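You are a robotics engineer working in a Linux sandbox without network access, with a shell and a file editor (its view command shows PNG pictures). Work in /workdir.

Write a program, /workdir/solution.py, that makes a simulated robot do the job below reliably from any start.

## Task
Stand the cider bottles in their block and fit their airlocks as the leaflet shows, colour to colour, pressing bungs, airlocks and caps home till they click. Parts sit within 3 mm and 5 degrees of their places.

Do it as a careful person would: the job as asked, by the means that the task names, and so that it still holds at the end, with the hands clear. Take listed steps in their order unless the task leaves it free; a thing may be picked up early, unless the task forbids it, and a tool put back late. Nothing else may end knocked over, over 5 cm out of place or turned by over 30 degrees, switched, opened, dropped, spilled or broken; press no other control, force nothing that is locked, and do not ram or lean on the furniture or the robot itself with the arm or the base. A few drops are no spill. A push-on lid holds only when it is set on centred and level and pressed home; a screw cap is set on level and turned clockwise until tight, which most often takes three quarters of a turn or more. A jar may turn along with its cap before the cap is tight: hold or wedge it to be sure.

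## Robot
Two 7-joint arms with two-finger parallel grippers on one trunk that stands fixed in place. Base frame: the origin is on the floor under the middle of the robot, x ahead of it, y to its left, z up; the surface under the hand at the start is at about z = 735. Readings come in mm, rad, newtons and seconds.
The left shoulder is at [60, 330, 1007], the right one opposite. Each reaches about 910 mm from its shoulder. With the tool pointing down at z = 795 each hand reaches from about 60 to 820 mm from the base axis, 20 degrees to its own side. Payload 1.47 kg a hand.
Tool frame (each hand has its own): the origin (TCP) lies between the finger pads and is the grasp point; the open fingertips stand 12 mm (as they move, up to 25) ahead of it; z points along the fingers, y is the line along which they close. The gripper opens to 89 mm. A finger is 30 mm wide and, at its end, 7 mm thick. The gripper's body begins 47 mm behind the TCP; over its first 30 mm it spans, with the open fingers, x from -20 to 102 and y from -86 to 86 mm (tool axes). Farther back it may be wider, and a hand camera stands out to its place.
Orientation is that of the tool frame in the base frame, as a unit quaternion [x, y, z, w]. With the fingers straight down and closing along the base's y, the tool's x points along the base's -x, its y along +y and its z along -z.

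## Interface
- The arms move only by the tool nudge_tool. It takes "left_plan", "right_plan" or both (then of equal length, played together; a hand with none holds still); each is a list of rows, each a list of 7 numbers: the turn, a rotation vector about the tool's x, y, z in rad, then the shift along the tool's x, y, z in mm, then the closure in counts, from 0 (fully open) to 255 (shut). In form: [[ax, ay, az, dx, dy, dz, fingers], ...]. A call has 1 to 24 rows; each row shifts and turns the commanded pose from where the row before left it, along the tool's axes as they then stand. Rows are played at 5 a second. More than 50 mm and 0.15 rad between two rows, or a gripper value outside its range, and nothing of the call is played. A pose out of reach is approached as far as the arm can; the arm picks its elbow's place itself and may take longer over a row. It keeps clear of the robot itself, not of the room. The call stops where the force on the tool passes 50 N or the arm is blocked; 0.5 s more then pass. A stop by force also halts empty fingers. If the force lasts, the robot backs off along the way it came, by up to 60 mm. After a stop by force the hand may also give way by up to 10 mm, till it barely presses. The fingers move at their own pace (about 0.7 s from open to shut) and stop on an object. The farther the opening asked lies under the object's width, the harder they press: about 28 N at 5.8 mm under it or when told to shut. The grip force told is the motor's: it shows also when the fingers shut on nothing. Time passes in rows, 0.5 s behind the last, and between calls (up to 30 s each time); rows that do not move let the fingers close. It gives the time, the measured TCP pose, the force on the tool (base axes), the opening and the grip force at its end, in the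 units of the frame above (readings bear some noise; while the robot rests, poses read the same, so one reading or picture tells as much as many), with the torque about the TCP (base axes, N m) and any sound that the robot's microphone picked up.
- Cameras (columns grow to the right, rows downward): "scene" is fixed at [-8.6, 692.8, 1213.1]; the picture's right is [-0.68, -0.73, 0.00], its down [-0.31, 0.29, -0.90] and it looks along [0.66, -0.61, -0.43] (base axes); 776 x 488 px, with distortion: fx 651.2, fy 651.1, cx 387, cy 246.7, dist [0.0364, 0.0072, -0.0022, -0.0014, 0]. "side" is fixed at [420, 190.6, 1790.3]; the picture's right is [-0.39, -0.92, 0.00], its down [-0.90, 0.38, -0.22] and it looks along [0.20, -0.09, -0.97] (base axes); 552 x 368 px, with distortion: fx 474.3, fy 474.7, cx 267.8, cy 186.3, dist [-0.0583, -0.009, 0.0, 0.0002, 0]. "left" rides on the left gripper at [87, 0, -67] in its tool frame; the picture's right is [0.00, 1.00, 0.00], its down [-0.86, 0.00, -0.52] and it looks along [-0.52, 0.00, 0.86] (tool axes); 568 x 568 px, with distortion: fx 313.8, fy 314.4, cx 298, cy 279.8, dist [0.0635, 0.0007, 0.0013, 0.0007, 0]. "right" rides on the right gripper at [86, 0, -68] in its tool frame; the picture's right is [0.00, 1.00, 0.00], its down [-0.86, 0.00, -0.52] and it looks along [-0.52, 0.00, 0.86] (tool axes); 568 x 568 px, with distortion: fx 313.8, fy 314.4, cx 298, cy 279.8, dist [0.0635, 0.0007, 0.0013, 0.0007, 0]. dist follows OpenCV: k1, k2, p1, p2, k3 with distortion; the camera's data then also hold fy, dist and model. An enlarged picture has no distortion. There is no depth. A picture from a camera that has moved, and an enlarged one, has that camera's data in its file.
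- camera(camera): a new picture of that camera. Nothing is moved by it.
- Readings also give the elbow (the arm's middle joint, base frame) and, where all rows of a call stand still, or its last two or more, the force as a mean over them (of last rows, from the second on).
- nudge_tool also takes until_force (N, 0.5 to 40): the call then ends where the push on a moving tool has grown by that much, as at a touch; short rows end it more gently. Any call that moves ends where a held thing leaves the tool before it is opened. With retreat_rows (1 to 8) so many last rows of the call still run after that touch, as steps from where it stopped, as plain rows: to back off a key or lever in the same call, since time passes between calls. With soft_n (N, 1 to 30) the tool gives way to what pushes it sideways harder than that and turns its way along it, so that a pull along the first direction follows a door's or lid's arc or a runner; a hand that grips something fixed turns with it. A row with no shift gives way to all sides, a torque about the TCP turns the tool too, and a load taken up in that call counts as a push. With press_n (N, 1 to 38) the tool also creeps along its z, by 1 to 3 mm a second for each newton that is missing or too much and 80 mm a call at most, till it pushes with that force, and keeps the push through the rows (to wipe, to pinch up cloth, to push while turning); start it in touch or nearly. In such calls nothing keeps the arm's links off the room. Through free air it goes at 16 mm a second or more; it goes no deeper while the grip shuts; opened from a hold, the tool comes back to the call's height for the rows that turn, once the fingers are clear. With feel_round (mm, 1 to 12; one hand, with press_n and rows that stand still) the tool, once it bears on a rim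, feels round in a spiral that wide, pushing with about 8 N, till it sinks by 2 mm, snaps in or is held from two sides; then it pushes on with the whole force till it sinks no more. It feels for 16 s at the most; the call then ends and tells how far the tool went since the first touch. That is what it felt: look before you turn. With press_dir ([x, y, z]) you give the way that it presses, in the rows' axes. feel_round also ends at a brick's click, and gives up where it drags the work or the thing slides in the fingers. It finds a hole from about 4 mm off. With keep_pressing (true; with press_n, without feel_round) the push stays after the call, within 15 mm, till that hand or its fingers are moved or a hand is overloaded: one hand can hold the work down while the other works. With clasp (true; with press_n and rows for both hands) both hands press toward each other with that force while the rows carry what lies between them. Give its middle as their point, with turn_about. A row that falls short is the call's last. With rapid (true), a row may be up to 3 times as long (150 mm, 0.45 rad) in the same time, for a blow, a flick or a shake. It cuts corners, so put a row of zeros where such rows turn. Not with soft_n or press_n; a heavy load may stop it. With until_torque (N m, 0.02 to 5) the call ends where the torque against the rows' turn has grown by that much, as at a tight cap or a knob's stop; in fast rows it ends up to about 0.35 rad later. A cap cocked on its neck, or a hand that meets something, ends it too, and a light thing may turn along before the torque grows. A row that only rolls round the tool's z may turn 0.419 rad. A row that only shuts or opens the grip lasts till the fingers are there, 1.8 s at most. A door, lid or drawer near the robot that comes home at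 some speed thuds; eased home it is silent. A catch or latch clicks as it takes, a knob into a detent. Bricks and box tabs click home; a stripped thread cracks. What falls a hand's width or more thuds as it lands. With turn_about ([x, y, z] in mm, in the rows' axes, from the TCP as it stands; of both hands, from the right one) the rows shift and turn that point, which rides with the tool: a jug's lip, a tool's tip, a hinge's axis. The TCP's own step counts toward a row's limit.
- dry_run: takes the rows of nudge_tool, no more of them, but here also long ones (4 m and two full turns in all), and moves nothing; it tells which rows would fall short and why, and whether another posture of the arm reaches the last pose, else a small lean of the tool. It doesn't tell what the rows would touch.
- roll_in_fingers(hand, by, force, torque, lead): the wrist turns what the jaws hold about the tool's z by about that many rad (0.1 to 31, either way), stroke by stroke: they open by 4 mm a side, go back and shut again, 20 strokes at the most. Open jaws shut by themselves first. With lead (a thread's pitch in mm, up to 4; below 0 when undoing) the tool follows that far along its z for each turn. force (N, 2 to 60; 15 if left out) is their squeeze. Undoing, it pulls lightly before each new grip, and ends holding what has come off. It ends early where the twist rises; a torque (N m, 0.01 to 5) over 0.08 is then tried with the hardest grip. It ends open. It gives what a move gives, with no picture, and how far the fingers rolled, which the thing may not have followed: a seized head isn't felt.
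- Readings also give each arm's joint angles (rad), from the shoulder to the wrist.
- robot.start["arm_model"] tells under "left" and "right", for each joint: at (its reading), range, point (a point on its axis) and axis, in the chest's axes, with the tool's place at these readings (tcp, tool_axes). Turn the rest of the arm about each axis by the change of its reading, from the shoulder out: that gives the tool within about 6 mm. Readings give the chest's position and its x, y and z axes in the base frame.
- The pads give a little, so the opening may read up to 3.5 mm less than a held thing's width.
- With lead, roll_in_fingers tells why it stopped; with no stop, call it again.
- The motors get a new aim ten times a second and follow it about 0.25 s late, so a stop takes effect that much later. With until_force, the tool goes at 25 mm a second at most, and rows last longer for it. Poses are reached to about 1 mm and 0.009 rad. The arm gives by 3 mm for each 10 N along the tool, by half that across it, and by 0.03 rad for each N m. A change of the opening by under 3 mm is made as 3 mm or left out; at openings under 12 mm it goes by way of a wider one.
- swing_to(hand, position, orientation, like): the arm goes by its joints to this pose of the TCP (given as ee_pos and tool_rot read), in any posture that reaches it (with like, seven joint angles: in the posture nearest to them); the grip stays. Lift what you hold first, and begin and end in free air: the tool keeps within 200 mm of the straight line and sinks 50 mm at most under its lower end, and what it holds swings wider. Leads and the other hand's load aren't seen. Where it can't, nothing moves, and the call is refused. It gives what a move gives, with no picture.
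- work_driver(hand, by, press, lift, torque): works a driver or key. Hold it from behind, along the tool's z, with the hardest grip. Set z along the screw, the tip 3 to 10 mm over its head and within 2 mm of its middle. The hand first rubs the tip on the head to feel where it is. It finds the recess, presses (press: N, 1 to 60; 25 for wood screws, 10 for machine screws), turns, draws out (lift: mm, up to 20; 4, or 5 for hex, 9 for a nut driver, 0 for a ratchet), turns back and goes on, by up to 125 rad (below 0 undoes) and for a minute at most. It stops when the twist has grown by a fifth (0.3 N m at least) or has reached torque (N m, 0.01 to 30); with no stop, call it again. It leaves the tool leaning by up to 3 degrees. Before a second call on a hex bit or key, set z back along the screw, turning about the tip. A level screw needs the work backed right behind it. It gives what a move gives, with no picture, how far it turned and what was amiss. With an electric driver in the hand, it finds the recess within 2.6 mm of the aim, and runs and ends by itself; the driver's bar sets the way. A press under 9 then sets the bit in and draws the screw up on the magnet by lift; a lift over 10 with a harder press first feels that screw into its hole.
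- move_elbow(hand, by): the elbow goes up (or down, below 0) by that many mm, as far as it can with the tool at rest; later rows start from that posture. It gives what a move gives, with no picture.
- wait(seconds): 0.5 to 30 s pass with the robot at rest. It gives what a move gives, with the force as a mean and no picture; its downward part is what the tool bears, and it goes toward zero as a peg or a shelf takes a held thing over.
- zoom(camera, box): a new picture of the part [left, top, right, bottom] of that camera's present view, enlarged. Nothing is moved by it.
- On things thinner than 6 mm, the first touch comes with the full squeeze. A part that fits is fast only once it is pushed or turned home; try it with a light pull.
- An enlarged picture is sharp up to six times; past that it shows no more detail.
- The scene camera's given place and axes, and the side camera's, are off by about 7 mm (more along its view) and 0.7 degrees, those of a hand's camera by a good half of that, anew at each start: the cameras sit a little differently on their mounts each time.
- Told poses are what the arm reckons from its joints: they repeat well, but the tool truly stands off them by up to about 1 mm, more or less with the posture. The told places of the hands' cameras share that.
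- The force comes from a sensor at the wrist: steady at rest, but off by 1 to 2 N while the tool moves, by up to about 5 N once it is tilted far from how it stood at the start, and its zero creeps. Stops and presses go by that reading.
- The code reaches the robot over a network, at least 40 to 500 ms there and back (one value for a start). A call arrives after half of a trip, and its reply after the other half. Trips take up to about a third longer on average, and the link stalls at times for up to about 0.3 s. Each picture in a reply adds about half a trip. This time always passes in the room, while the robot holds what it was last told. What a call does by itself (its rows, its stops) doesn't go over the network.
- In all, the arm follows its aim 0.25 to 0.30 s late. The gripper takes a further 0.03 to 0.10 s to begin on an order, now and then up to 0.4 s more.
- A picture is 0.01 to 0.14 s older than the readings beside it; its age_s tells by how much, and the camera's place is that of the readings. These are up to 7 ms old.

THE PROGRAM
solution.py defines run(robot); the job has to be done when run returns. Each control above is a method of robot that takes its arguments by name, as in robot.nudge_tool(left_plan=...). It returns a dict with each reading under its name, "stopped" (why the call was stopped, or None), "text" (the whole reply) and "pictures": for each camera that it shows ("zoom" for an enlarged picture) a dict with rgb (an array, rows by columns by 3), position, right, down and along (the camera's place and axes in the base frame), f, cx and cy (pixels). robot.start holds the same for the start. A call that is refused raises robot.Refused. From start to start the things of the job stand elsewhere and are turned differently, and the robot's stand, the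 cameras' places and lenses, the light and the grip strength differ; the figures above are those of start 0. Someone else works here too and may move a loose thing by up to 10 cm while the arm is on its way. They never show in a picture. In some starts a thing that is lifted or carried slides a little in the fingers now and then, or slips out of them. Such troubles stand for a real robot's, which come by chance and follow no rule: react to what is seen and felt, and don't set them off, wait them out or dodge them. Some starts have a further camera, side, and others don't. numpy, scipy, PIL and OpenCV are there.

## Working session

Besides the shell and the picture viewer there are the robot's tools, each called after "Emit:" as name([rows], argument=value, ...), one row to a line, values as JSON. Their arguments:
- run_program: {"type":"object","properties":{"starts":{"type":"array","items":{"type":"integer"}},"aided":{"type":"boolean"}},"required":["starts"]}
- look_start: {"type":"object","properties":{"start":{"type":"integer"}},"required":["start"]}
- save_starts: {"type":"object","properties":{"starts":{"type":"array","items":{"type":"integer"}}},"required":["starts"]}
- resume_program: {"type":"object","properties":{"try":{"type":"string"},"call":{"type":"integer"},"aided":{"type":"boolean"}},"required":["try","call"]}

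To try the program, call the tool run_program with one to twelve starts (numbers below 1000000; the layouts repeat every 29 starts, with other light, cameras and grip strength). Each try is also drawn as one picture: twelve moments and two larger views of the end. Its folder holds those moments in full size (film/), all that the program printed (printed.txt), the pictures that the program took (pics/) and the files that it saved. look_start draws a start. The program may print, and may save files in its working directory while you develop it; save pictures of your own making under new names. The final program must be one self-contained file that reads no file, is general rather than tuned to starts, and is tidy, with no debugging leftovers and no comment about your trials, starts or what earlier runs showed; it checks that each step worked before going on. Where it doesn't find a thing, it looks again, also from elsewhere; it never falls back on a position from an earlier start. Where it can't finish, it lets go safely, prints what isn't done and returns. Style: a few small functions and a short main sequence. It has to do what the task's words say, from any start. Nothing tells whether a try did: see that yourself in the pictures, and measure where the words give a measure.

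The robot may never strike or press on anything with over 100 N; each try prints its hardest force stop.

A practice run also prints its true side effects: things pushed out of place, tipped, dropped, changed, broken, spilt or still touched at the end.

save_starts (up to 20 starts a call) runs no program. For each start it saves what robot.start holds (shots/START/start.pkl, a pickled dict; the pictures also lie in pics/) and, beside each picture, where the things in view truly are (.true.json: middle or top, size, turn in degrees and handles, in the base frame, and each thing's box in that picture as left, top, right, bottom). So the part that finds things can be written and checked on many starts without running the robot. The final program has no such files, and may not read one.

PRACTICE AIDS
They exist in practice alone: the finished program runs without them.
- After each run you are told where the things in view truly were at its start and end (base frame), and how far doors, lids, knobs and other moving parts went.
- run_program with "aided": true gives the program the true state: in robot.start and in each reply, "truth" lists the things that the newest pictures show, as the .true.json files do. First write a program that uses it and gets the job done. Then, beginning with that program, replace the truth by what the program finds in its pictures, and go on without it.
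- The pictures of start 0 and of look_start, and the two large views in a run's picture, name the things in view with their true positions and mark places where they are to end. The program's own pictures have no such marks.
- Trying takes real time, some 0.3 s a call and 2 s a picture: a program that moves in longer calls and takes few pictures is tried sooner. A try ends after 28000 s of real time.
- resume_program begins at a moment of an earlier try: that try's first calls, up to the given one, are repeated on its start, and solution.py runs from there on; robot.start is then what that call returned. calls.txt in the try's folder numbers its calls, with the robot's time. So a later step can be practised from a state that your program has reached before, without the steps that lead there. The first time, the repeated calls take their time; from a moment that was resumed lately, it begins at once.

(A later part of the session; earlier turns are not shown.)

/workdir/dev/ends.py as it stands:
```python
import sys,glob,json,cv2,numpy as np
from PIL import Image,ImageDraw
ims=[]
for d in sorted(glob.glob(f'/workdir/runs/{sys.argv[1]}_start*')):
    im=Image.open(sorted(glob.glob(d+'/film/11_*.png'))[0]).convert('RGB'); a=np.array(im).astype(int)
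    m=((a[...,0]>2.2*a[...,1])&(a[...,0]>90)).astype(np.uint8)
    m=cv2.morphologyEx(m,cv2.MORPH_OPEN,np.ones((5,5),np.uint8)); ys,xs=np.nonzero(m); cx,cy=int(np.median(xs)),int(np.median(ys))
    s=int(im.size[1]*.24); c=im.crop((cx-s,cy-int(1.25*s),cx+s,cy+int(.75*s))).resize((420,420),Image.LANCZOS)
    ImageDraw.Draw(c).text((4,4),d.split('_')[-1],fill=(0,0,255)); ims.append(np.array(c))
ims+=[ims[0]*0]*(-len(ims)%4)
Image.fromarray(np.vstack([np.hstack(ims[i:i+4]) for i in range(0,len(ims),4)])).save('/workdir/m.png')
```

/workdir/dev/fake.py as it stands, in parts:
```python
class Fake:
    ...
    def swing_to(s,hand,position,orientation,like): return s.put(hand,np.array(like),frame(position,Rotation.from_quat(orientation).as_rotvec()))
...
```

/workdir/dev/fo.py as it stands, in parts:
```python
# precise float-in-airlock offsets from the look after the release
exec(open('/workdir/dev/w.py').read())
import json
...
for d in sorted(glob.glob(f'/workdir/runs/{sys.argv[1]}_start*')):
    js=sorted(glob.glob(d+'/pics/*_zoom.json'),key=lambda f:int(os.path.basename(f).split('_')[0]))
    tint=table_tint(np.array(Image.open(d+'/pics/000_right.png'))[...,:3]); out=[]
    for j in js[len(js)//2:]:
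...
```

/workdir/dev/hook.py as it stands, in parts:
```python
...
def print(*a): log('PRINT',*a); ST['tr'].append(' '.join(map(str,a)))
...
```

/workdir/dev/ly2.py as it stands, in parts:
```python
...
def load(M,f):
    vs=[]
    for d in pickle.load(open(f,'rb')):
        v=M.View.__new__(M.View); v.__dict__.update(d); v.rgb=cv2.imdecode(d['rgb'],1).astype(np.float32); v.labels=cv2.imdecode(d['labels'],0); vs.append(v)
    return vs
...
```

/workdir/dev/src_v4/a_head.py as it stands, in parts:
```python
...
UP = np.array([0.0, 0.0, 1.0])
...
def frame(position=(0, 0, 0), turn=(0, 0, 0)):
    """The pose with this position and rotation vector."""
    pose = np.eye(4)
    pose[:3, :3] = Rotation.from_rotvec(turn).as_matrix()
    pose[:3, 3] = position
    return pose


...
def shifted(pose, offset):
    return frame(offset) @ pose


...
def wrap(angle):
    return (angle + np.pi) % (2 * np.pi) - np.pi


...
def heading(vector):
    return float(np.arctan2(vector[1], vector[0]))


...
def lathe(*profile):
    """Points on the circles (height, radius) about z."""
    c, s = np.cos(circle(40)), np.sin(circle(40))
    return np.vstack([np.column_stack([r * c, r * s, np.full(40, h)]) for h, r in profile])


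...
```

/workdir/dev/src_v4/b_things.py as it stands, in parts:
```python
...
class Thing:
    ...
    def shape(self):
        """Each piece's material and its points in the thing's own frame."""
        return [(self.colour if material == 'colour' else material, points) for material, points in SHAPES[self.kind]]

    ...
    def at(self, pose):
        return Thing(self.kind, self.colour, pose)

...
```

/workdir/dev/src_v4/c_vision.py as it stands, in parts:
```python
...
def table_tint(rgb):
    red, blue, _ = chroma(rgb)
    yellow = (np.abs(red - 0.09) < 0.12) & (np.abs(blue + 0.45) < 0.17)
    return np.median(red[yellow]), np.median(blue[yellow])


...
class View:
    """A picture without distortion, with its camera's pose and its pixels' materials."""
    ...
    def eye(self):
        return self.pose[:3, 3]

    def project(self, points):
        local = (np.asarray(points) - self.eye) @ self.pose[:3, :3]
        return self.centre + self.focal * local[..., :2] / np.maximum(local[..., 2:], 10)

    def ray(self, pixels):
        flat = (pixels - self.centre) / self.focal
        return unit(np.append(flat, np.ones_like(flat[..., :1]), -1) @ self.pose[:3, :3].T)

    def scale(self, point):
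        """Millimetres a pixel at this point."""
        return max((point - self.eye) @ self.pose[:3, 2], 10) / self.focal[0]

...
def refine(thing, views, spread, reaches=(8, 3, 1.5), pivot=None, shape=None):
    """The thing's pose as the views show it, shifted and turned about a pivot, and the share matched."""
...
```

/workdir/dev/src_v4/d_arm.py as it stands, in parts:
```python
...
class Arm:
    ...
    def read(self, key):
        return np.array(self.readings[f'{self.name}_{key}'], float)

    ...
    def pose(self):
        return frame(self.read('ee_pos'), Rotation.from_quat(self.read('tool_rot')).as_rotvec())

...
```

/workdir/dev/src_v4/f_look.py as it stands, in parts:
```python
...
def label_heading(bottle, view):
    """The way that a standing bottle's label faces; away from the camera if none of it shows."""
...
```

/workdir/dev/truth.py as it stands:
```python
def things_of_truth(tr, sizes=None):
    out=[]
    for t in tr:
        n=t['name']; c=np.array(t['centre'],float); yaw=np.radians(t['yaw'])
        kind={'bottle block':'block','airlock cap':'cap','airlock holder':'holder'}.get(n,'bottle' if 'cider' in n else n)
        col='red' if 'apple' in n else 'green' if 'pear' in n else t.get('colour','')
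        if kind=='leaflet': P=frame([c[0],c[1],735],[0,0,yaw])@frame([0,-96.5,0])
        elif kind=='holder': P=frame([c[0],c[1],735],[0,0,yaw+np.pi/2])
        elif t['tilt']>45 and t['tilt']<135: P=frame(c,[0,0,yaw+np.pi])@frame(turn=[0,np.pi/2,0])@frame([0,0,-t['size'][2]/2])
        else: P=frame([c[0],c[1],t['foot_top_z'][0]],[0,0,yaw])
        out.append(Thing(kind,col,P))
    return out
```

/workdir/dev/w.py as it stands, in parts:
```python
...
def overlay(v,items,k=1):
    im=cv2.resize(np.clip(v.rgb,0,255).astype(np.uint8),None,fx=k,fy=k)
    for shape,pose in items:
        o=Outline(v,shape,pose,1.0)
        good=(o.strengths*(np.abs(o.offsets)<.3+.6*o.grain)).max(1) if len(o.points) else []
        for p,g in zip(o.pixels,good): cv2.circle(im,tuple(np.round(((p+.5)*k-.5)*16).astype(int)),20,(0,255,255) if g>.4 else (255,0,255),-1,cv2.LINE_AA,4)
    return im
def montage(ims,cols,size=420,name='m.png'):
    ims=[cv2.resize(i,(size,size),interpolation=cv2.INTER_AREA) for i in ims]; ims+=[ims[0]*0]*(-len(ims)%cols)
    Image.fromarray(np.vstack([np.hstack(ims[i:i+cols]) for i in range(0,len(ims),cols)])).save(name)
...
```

```bash
cd /workdir && cat > /tmp/f3.py <<'E'
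exec(open('/workdir/dev/w.py').read())
import json
T={1063:dict(red=((508,31),(508,32)),green=((460,-71),(460,-71))),
1064:dict(red=((447,-92),(447,-92)),green=((559,-93),(559,-93))),
1065:dict(red=((660,141),(660,140)),green=((650,29),(649,28))),
1066:dict(red=((549,60),(550,61)),green=((589,-43),(588,-42))),
1067:dict(red=((755,70),(754,71)),green=((643,76),(643,76))),
1068:dict(red=((491,-30),(491,-30)),green=((439,-129),(439,-132))),
1069:dict(red=((738,-141),(738,-140)),green=((626,-143),(626,-142))),
1070:dict(red=((579,-96),(579,-97)),green=((598,15),(597,15))),
1071:dict(red=((598,132),(598,133)),green=((493,171),(492,171))),
1072:dict(red=((662,27),(662,27)),green=((699,-79),(699,-78))),
1073:dict(red=((685,146),(685,145)),green=((674,34),(673,36))),
1074:dict(red=((724,214),(725,214)),green=((718,102),(717,102)))}
res=[]
for s,t in T.items():
    d=f'runs/051_start{s}'
    js=sorted(glob.glob(d+'/pics/*_zoom.json'),key=lambda f:int(os.path.basename(f).split('_')[0]))
    tint=table_tint(np.array(Image.open(d+'/pics/000_right.png'))[...,:3])
    for col,(a,f) in t.items():
        got=[]
        for j in js[-32:]:
            p=json.load(open(j)); p['rgb']=np.array(Image.open(j[:-4]+'png'))[...,:3]
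            v=View(p,tint,np.eye(4)); ray=v.ray((v.size-1)/2); P=v.eye+ray*(966-v.eye[2])/ray[2]
            if ray[2]>-.5 or norm(P[:2]-a)>12: continue
            A=Thing('airlock',col,frame((*P[:2],891))); A.pose,sa=refine(A,[v],(6,6,2,0,0,0),(14,6,3,1.5,1))
            if sa<.45: continue
            F=Thing('float','',shifted(A.pose,34*UP))
            best=max([refine(F.at(shifted(F.pose,o)),[v],(2,2,0.2,0,0,0),(3,1.5,1)) for o in [np.zeros(3),*lathe((0,2.5))[::10]]],key=lambda f:f[1])
            if best[1]>.72: got.append((os.path.basename(j)[:3],(best[0]-A.pose)[:2,3],best[1]))
        tr=np.subtract(f,a)
        print(s,col,'truth',tr,[(n,o.round(1).tolist(),round(b,2)) for n,o,b in got],flush=True)
        if got: res.append(tr-got[-1][1])
print(np.std(res),np.array(res).round(1).tolist())
E
OMP_NUM_THREADS=1 python3 /tmp/f3.py
```

```text
1063 red truth [0 1] [('464', [-0.3, 1.1], np.float64(0.83)), ('505', [-0.2, 1.2], np.float64(0.95))]
1063 green truth [0 0] [('536', [0.5, 0.5], np.float64(0.76)), ('546', [0.4, 0.5], np.float64(0.75))]
1064 red truth [0 0] [('464', [0.3, 0.1], np.float64(0.76))]
1064 green truth [0 0] [('448', [0.2, -0.1], np.float64(0.74)), ('499', [0.3, -0.1], np.float64(0.86))]
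1065 red truth [ 0 -1] []
1065 green truth [-1 -1] [('408', [-0.1, -0.3], np.float64(0.72)), ('459', [-0.1, -0.4], np.float64(0.87))]
1066 red truth [1 1] []
1066 green truth [-1  1] []
1067 red truth [-1  1] []
1067 green truth [0 0] [('468', [0.3, 0.3], np.float64(0.96))]
1068 red truth [0 0] [('547', [0.2, -0.2], np.float64(0.81))]
1068 green truth [ 0 -3] [('578', [-0.1, -1.6], np.float64(0.91)), ('588', [-0.1, -1.7], np.float64(0.91))]
1069 red truth [0 1] [('398', [-0.0, 0.4], np.float64(0.76)), ('441', [0.0, 0.4], np.float64(0.81))]
1069 green truth [0 1] [('473', [0.2, 0.3], np.float64(0.94))]
1070 red truth [ 0 -1] [('460', [0.1, -1.1], np.float64(0.81))]
1070 green truth [-1  0] [('492', [-0.7, 0.2], np.float64(0.9))]
1071 red truth [0 1] [('512', [-0.2, 1.4], np.float64(0.74))]
1071 green truth [-1  0] [('576', [-0.4, -0.3], np.float64(0.8)), ('587', [-0.4, -0.4], np.float64(0.83))]
1072 red truth [0 0] [('441', [0.4, -0.3], np.float64(0.86))]
1072 green truth [0 1] [('425', [-0.4, 0.4], np.float64(0.81))]
1073 red truth [ 0 -1] [('509', [0.5, -0.2], np.float64(0.72)), ('521', [0.3, -0.3], np.float64(0.83))]
1073 green truth [-1  2] [('556', [-0.9, 2.1], np.float64(0.8))]
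1074 red truth [1 0] []
1074 green truth [-1  0] [('391', [-0.7, -0.4], np.float64(0.78)), ('440', [-0.7, -0.4], np.float64(0.86))]
0.41541372408281974 [[0.2, -0.2], [-0.4, -0.5], [-0.3, -0.1], [-0.3, 0.1], [-0.9, -0.6], [-0.3, -0.3], [-0.2, 0.2], [0.1, -1.3], [-0.0, 0.6], [-0.2, 0.7], [-0.1, 0.1], [-0.3, -0.2], [0.2, -0.4], [-0.6, 0.4], [-0.4, 0.3], [0.4, 0.6], [-0.3, -0.7], [-0.1, -0.1], [-0.3, 0.4]]
```

```bash
cd /workdir && cat > /tmp/f4.py <<'E'
exec(open('/workdir/dev/w.py').read())
import json
d=sys.argv[1]; col=sys.argv[2]; xy=np.array(eval(sys.argv[3]),float); front=np.radians(float(sys.argv[4])-90)
js=sorted(glob.glob(d+'/pics/*_zoom.json'),key=lambda f:int(os.path.basename(f).split('_')[0]))
tint=table_tint(np.array(Image.open(d+'/pics/000_right.png'))[...,:3]); ims=[]
for j in js:
    p=json.load(open(j)); p['rgb']=np.array(Image.open(j[:-4]+'png'))[...,:3]
    v=View(p,tint,np.eye(4)); c=np.array([*xy,822]); px=v.project(c)
    if norm(px-v.size/2)>0.12*v.size[0] or not 80<v.scale(c)*v.size[0]/2<130: continue
    B=Thing('bottle',col,frame((*xy,747))); B.pose,sh=refine(B,[v],(4,4,2,0,0,0),(14,6,3,1.5,1),shape=B.shape[1:])
    try: h=np.degrees(wrap(label_heading(B,v)-front))
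    except Trouble: h=np.nan
    print(os.path.basename(j),B.pose[:3,3],round(sh,2),round(h,1),v.eye,np.degrees(wrap(heading(v.eye-c)-front)).round())
    im=overlay(v,[(B.shape[1:],B.pose)]); cv2.putText(im,os.path.basename(j)[:3],(10,40),0,1.3,(255,0,255),2); ims.append(im)
montage(ims[:12],4,320)
E
OMP_NUM_THREADS=1 python3 /tmp/f4.py runs/051_start1070 green "(598,15)" 80
```

```text
120_zoom.json [598.73  15.41 748.08] 0.24 nan [ 570.1   42.4 1046.5] 146.0
128_zoom.json [596.82  15.88 746.8 ] 0.55 -134.6 [ 533.8   79.3 1032.1] 145.0
206_zoom.json [597.21  16.63 747.66] 0.46 -135.2 [ 700.2 -129.   969.7] -45.0
212_zoom.json [597.57  15.22 748.2 ] 0.63 -154.0 [ 681.1   38.9 1030.1] 26.0
215_zoom.json [597.32  15.03 747.97] 0.55 -155.2 [682.1  37.6 970.4] 25.0
228_zoom.json [599.59  14.64 752.17] 0.6 -20.0 [524.   58.4 974.5] 160.0
242_zoom.json [595.4   18.21 747.79] 0.48 0.5 [ 700.4 -128.2  969.5] -44.0
492_zoom.json [592.6   15.6  746.77] 0.16 nan [ 592.3    5.8 1146.1] -112.0
```

View /workdir/m.png

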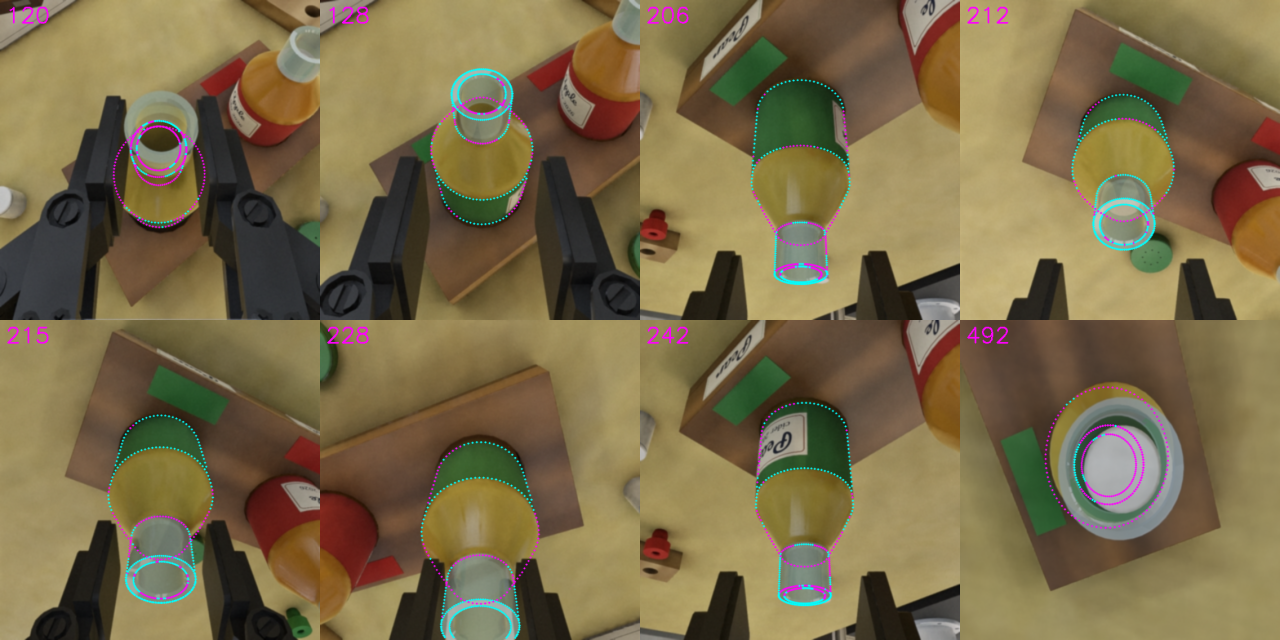

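```bash
cd /workdir && cmp solution.py dev/final_v5.py && cat > solution.py <<'E'
import numpy as np
from scipy.spatial.transform import Rotation as R
def run(robot):
    s = robot.start
    print(s.get('right_ee_pos'), s.get('left_ee_pos'))
    for pos, tilt in (((330, -130, 1080), 0.0), ((330, -130, 1015), 0.35), ((330, -130, 990), 0.75)):
        q = (R.from_rotvec((0, -tilt, 0)) * R.from_quat((0, 1, 0, 0))).as_quat().tolist()
        try:
            robot.swing_to(hand='right', position=list(pos), orientation=q)
        except robot.Refused as e:
            print(e); continue
        p = robot.camera(camera='right')['pictures']['right']
        d = np.array([439, -129, 942.0]) - p['position']
        u = p['cx'] + p['f'] * (d @ p['right']) / (d @ p['along']); v = p['cy'] + p['f'] * (d @ p['down']) / (d @ p['along'])
        robot.zoom(camera='right', box=[int(u - 60), int(v - 60), int(u + 60), int(v + 60)])
E
```

```text
(no output)
```

Emit:
resume_program(try="051_start1068", call=552)

```text
start 1068: the program ran to its end; ended at 1122 s after 9 calls; force stops 0; side effects: none; picture: runs/052_start1068/film.png
truly, at the start (base frame, mm): bottle block middle [459.0, -78.0, 758.0], turned -117.0 degrees; apple cider bottle middle [907.0, 336.0, 810.0], turned 171.0 degrees; float middle [660.0, 95.0, 752.0], turned 24.0 degrees; pear cider bottle middle [707.0, -176.0, 810.0], turned 68.0 degrees; float middle [601.0, -31.0, 752.0], turned -86.0 degrees; bung middle [620.0, 41.0, 750.0], turned -39.0 degrees; airlock middle [827.0, 19.0, 753.0], turned 144.0 degrees; airlock cap middle [622.0, 182.0, 741.0], turned 115.0 degrees; bung middle [707.0, -26.0, 750.0], turned 95.0 degrees; airlock middle [728.0, -374.0, 753.0], turned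 157.0 degrees; airlock cap middle [606.0, -138.0, 741.0], turned 157.0 degrees; airlock holder middle [694.0, -310.0, 748.0], turned -90.0 degrees
truly, at the end (base frame, mm): bottle block middle [460.0, -78.0, 758.0], turned -117.0 degrees; apple cider bottle middle [491.0, -30.0, 822.0], turned -116.0 degrees; float middle [439.0, -132.0, 942.0], turned 26.0 degrees; pear cider bottle middle [439.0, -129.0, 822.0], turned -116.0 degrees; float middle [491.0, -30.0, 942.0], turned -8.0 degrees; bung middle [491.0, -30.0, 896.0], turned -63.0 degrees; airlock middle [491.0, -30.0, 928.0], turned -142.0 degrees; airlock cap middle [491.0, -30.0, 963.0], turned 104.0 degrees; bung middle [439.0, -129.0, 896.0], turned 4.0 degrees; airlock middle [439.0, -129.0, 928.0], turned -51.0 degrees; airlock cap middle [439.0, -129.0, 963.0], turned 68.0 degrees
[299.8, -430.0, 1170.2] [299.9, 429.8, 1170.2]
```

```bash
cd /workdir && cp dev/final_v5.py solution.py && ls -d runs/052* && ls runs/052*/pics | sort -n | tail -14
```

```text
runs/052_start1068
609_right.json
609_right.png
610_zoom.json
610_zoom.png
612_right.json
612_right.png
613_zoom.json
613_zoom.png
615_right.json
615_right.png
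616_zoom.json
616_zoom.png
```

```bash
cd /workdir && cat > /tmp/f5.py <<'E'
exec(open('/workdir/dev/w.py').read())
import json
d='runs/052_start1068'
tint=table_tint(np.array(Image.open('runs/051_start1068/pics/000_right.png'))[...,:3]); ims=[]
for n in (610,613,616):
    j=f'{d}/pics/{n}_zoom.json'
    p=json.load(open(j)); p['rgb']=np.array(Image.open(j[:-4]+'png'))[...,:3]
    v=View(p,tint,np.eye(4)); print(v.eye,v.size,v.scale(np.array([439,-129,942.])))
    ims.append(p['rgb'])
montage(ims,3,560)
E
OMP_NUM_THREADS=1 python3 /tmp/f5.py
```

```text
[ 243.6 -130.4 1147.4] [568 568] 0.18591941779018126
[ 224.7 -129.8 1049. ] [568 568] 0.1572149265262498
[ 220. -130.  981.] [568 568] 0.14853861628708406
```

View /workdir/m.png

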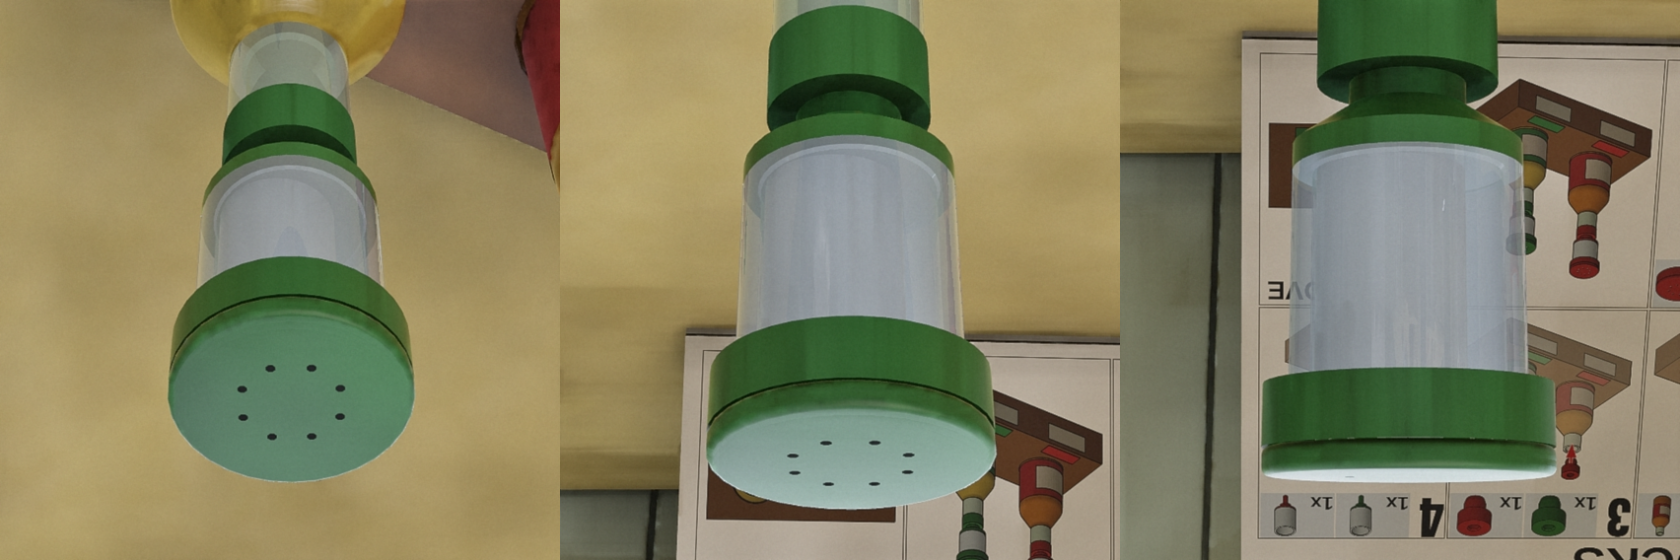

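```bash
cd /workdir && python3 - <<'E'
import numpy as np, cv2
from PIL import Image
out=[]
for n,(y0,y1) in ((613,(200,310)),(616,(190,350))):
    a=np.array(Image.open(f'runs/052_start1068/pics/{n}_zoom.png').convert('RGB')).astype(np.float32)
    c=a[100:400,140:440]; g=cv2.GaussianBlur(c,(0,0),1.0,sigmaY=4)
    out.append(cv2.resize(np.clip((g-110)*4,0,255).astype(np.uint8),None,fx=2.2,fy=2.2))
    if n==616:
        for ya,yb in ((200,240),(300,350)):
            pr=a[ya:yb].mean((0,2)); d=np.convolve(pr,[1,1,0,-1,-1],'same')/2
            print(n,ya,[(i,round(float(d[i]),1)) for i in range(160,430) if abs(d[i])>1.5 and abs(d[i])==np.abs(d[i-3:i+4]).max()])
Image.fromarray(np.hstack(out)).save('m.png')
E
```

```text
616 200 [(175, -4.4), (180, -5.6), (184, 5.7), (194, -2.8), (203, 2.3), (207, -2.3), (214, 2.9), (220, 1.9), (225, 2.9), (245, 1.6), (254, 2.7), (259, 2.3), (268, -3.0), (286, -2.5), (309, 3.2), (317, -5.6), (329, -7.2), (342, -2.7), (350, 9.0), (361, 1.8), (365, -1.9), (377, -3.2), (387, 3.7), (398, -17.4), (410, -86.2), (420, 87.8)]
616 300 [(168, -16.3), (173, -4.7), (177, -6.8), (183, 4.7), (192, 2.7), (199, -3.8), (210, 3.2), (220, 2.3), (232, 2.2), (238, 3.7), (256, 6.5), (261, 2.4), (268, -5.0), (278, 3.6), (292, -6.0), (298, 2.3), (304, -4.7), (310, 5.6), (322, -2.7), (329, -3.8), (334, 4.3), (339, 3.5), (352, 7.6), (360, -1.7), (366, -2.6), (376, -2.8), (382, -3.7), (392, -7.0), (398, 9.9), (402, -7.9), (413, -25.0)]
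```

View /workdir/m.png

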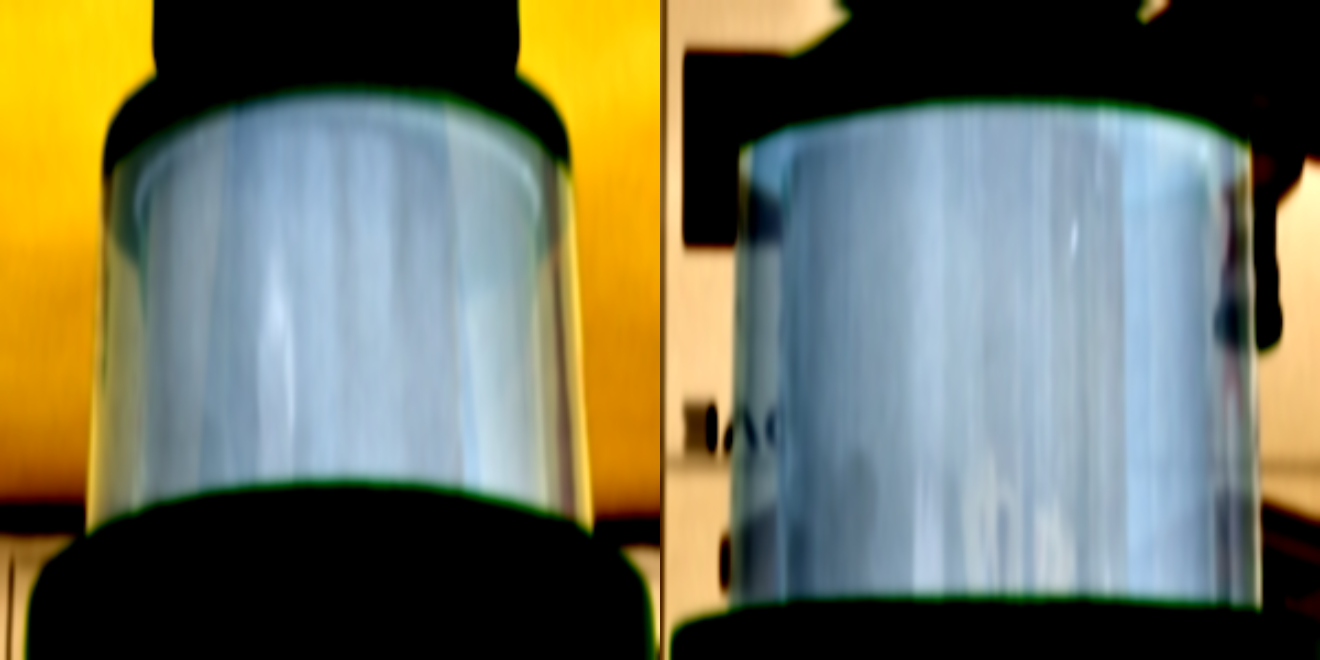

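```bash
cd /workdir && cmp solution.py runs/051_start1063/solution.py && echo same_as_tried; grep -n "open(\|truth\|pickle\|import " solution.py; grep -n "print(" solution.py; grep -n "^\s*#" solution.py; cat runs/051_*/printed.txt | sort | uniq -c; OMP_NUM_THREADS=1 python3 dev/ends.py 051
```

```text
same_as_tried
6:import copy
7:import itertools
8:from collections import namedtuple
9:from contextlib import suppress
10:from dataclasses import dataclass
12:import cv2
13:import numpy as np
14:from numpy.linalg import inv, norm
15:from scipy.spatial.transform import Rotation
1747:            print(f'Trouble: {trouble}.')
1766:            print(f'Not done: the {kind} of the {colour} side is not fitted.')
1768:            print(f'Not sure: the {colour} {kind} was pressed hard, but no click was heard.')
1770:            print(f'Not done: the label of the {colour} bottle does not face the front.')
25:# ---------------------------------------------------------------- geometry
90:# ---------------------------------------------------------------- the things
94:# Each shape is a stack of convex pieces; 'colour' stands for the part's own red or green.
95:# Flat pieces are rims and marks that show in pictures.
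132:# These look alike both ways up but for the bore in their lower end, which is their last piece.
210:# ---------------------------------------------------------------- pictures
317:# ---------------------------------------------------------------- laying shapes on edges
422:# ---------------------------------------------------------------- finding things
424:# The tilts at which a thing can rest.
427:# The least x at which a material is sought: before the table's edge the floor may look wooden or pale.
601:# ---------------------------------------------------------------- the arms
775:# ---------------------------------------------------------------- clearances and routes
886:# ---------------------------------------------------------------- grasps
888:# How a part is pinched: its width there, how far behind the fingertips, at what height on it and how far from the
889:# pads' middle. The usual value comes first.
897:# The tilts at which a part may be put down, each with the tilt to which it then sinks.
1088:# ---------------------------------------------------------------- the hands' cameras
1143:# Places of the left tool, with azimuth and tilt in degrees; the right one's are mirrored.
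1169:# The share of its outline that a close look has to show of a thing.
1251:# Half of the angle that a bottle's label spans, and the heights of the label and of the sleeve above it.
1253:# Tool poses from which the camera sees a label that faces along the bottle's x.
1272:# ---------------------------------------------------------------- the bench
1275:# The leaflet's steps: each part, what takes it, that thing's height and the depth to which the part goes in.
1370:# ---------------------------------------------------------------- handling parts
1373:# The parts that click, with the opening at which the fingertips bear on their tops.
1375:# How far a fitted part may be shifted and turned from where it is thought to be.
1658:# ---------------------------------------------------------------- turning the labels to the front
1660:# How high a bottle hangs while it is turned, and how far the arm gives under it.
1716:# ---------------------------------------------------------------- the job
      2 Trouble: the float is not where it was expected.
      1 Trouble: the green bung is not where it was expected.
      1 Trouble: the left arm was stopped on its way.
      3 Trouble: the red bung cannot be set down as it is held.
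      2 Trouble: the red bung is not where it was expected.
```

View /workdir/m.png

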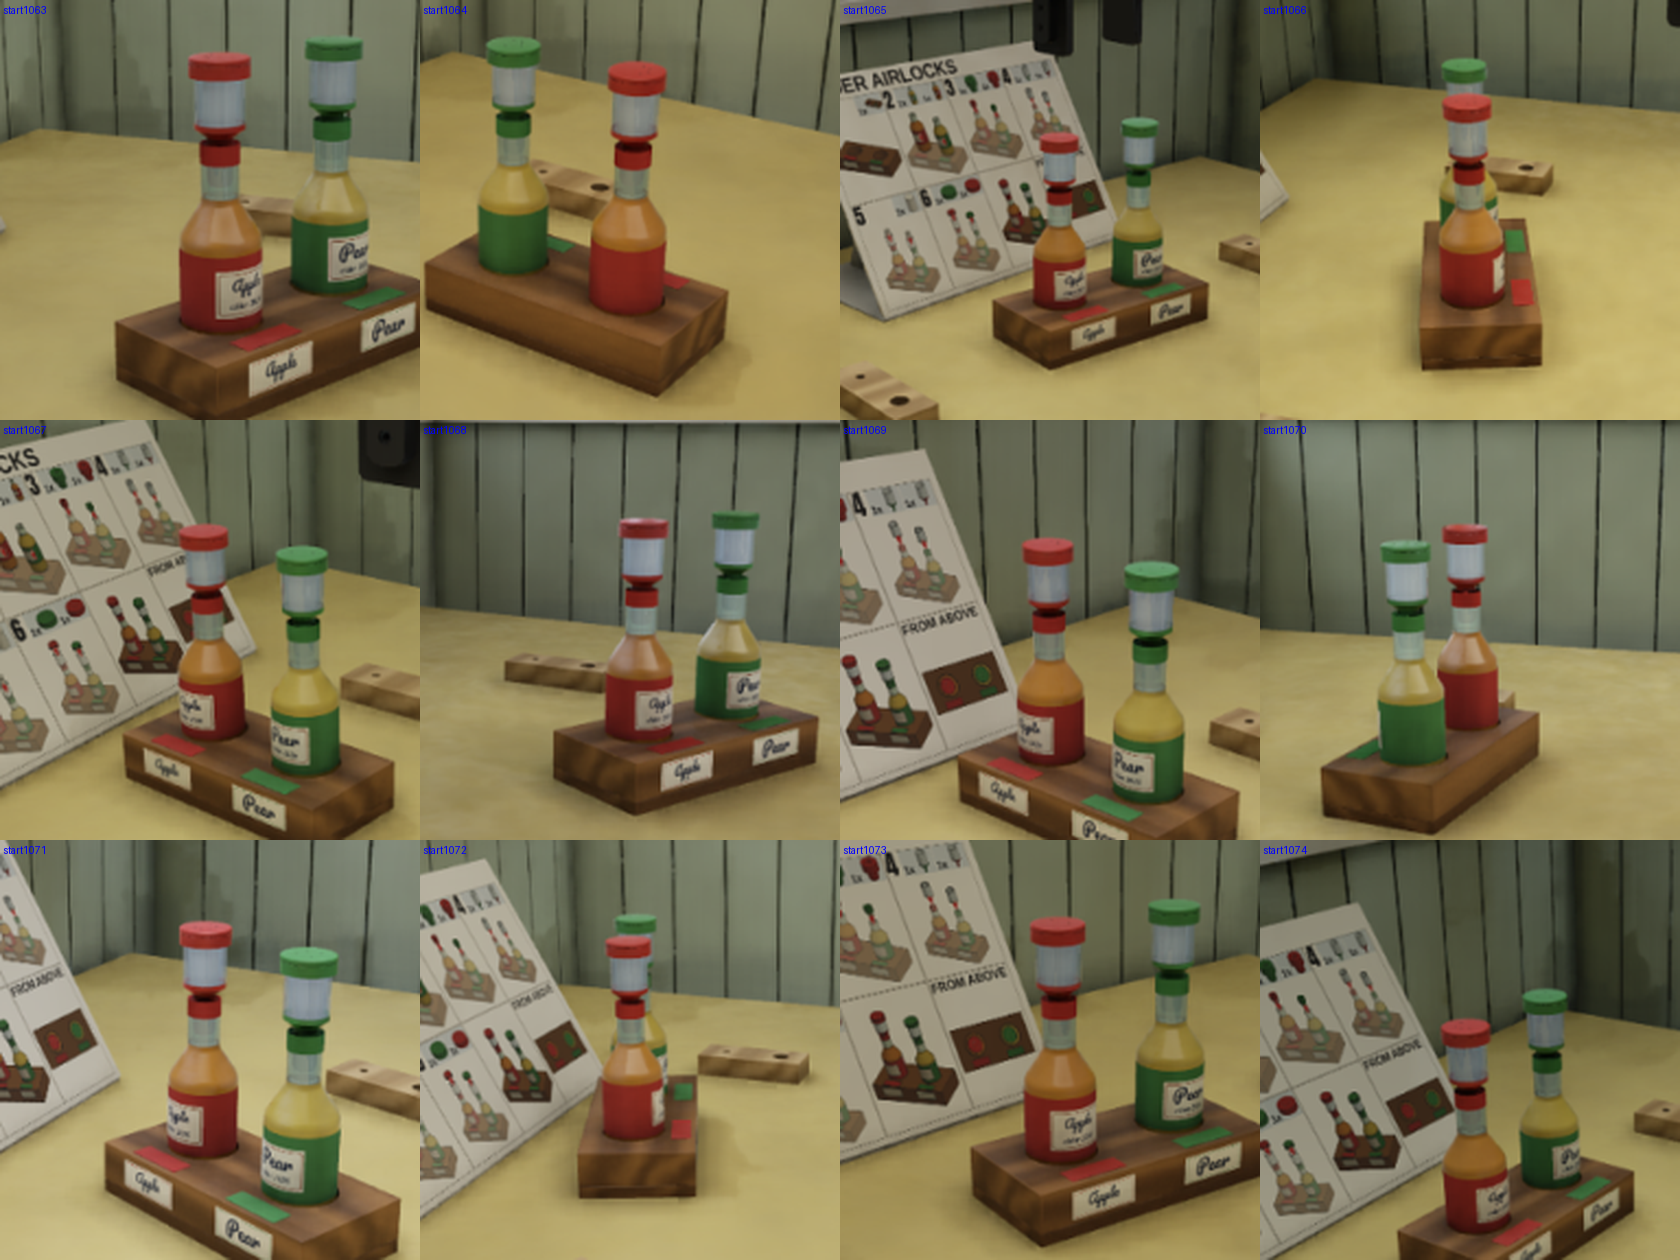

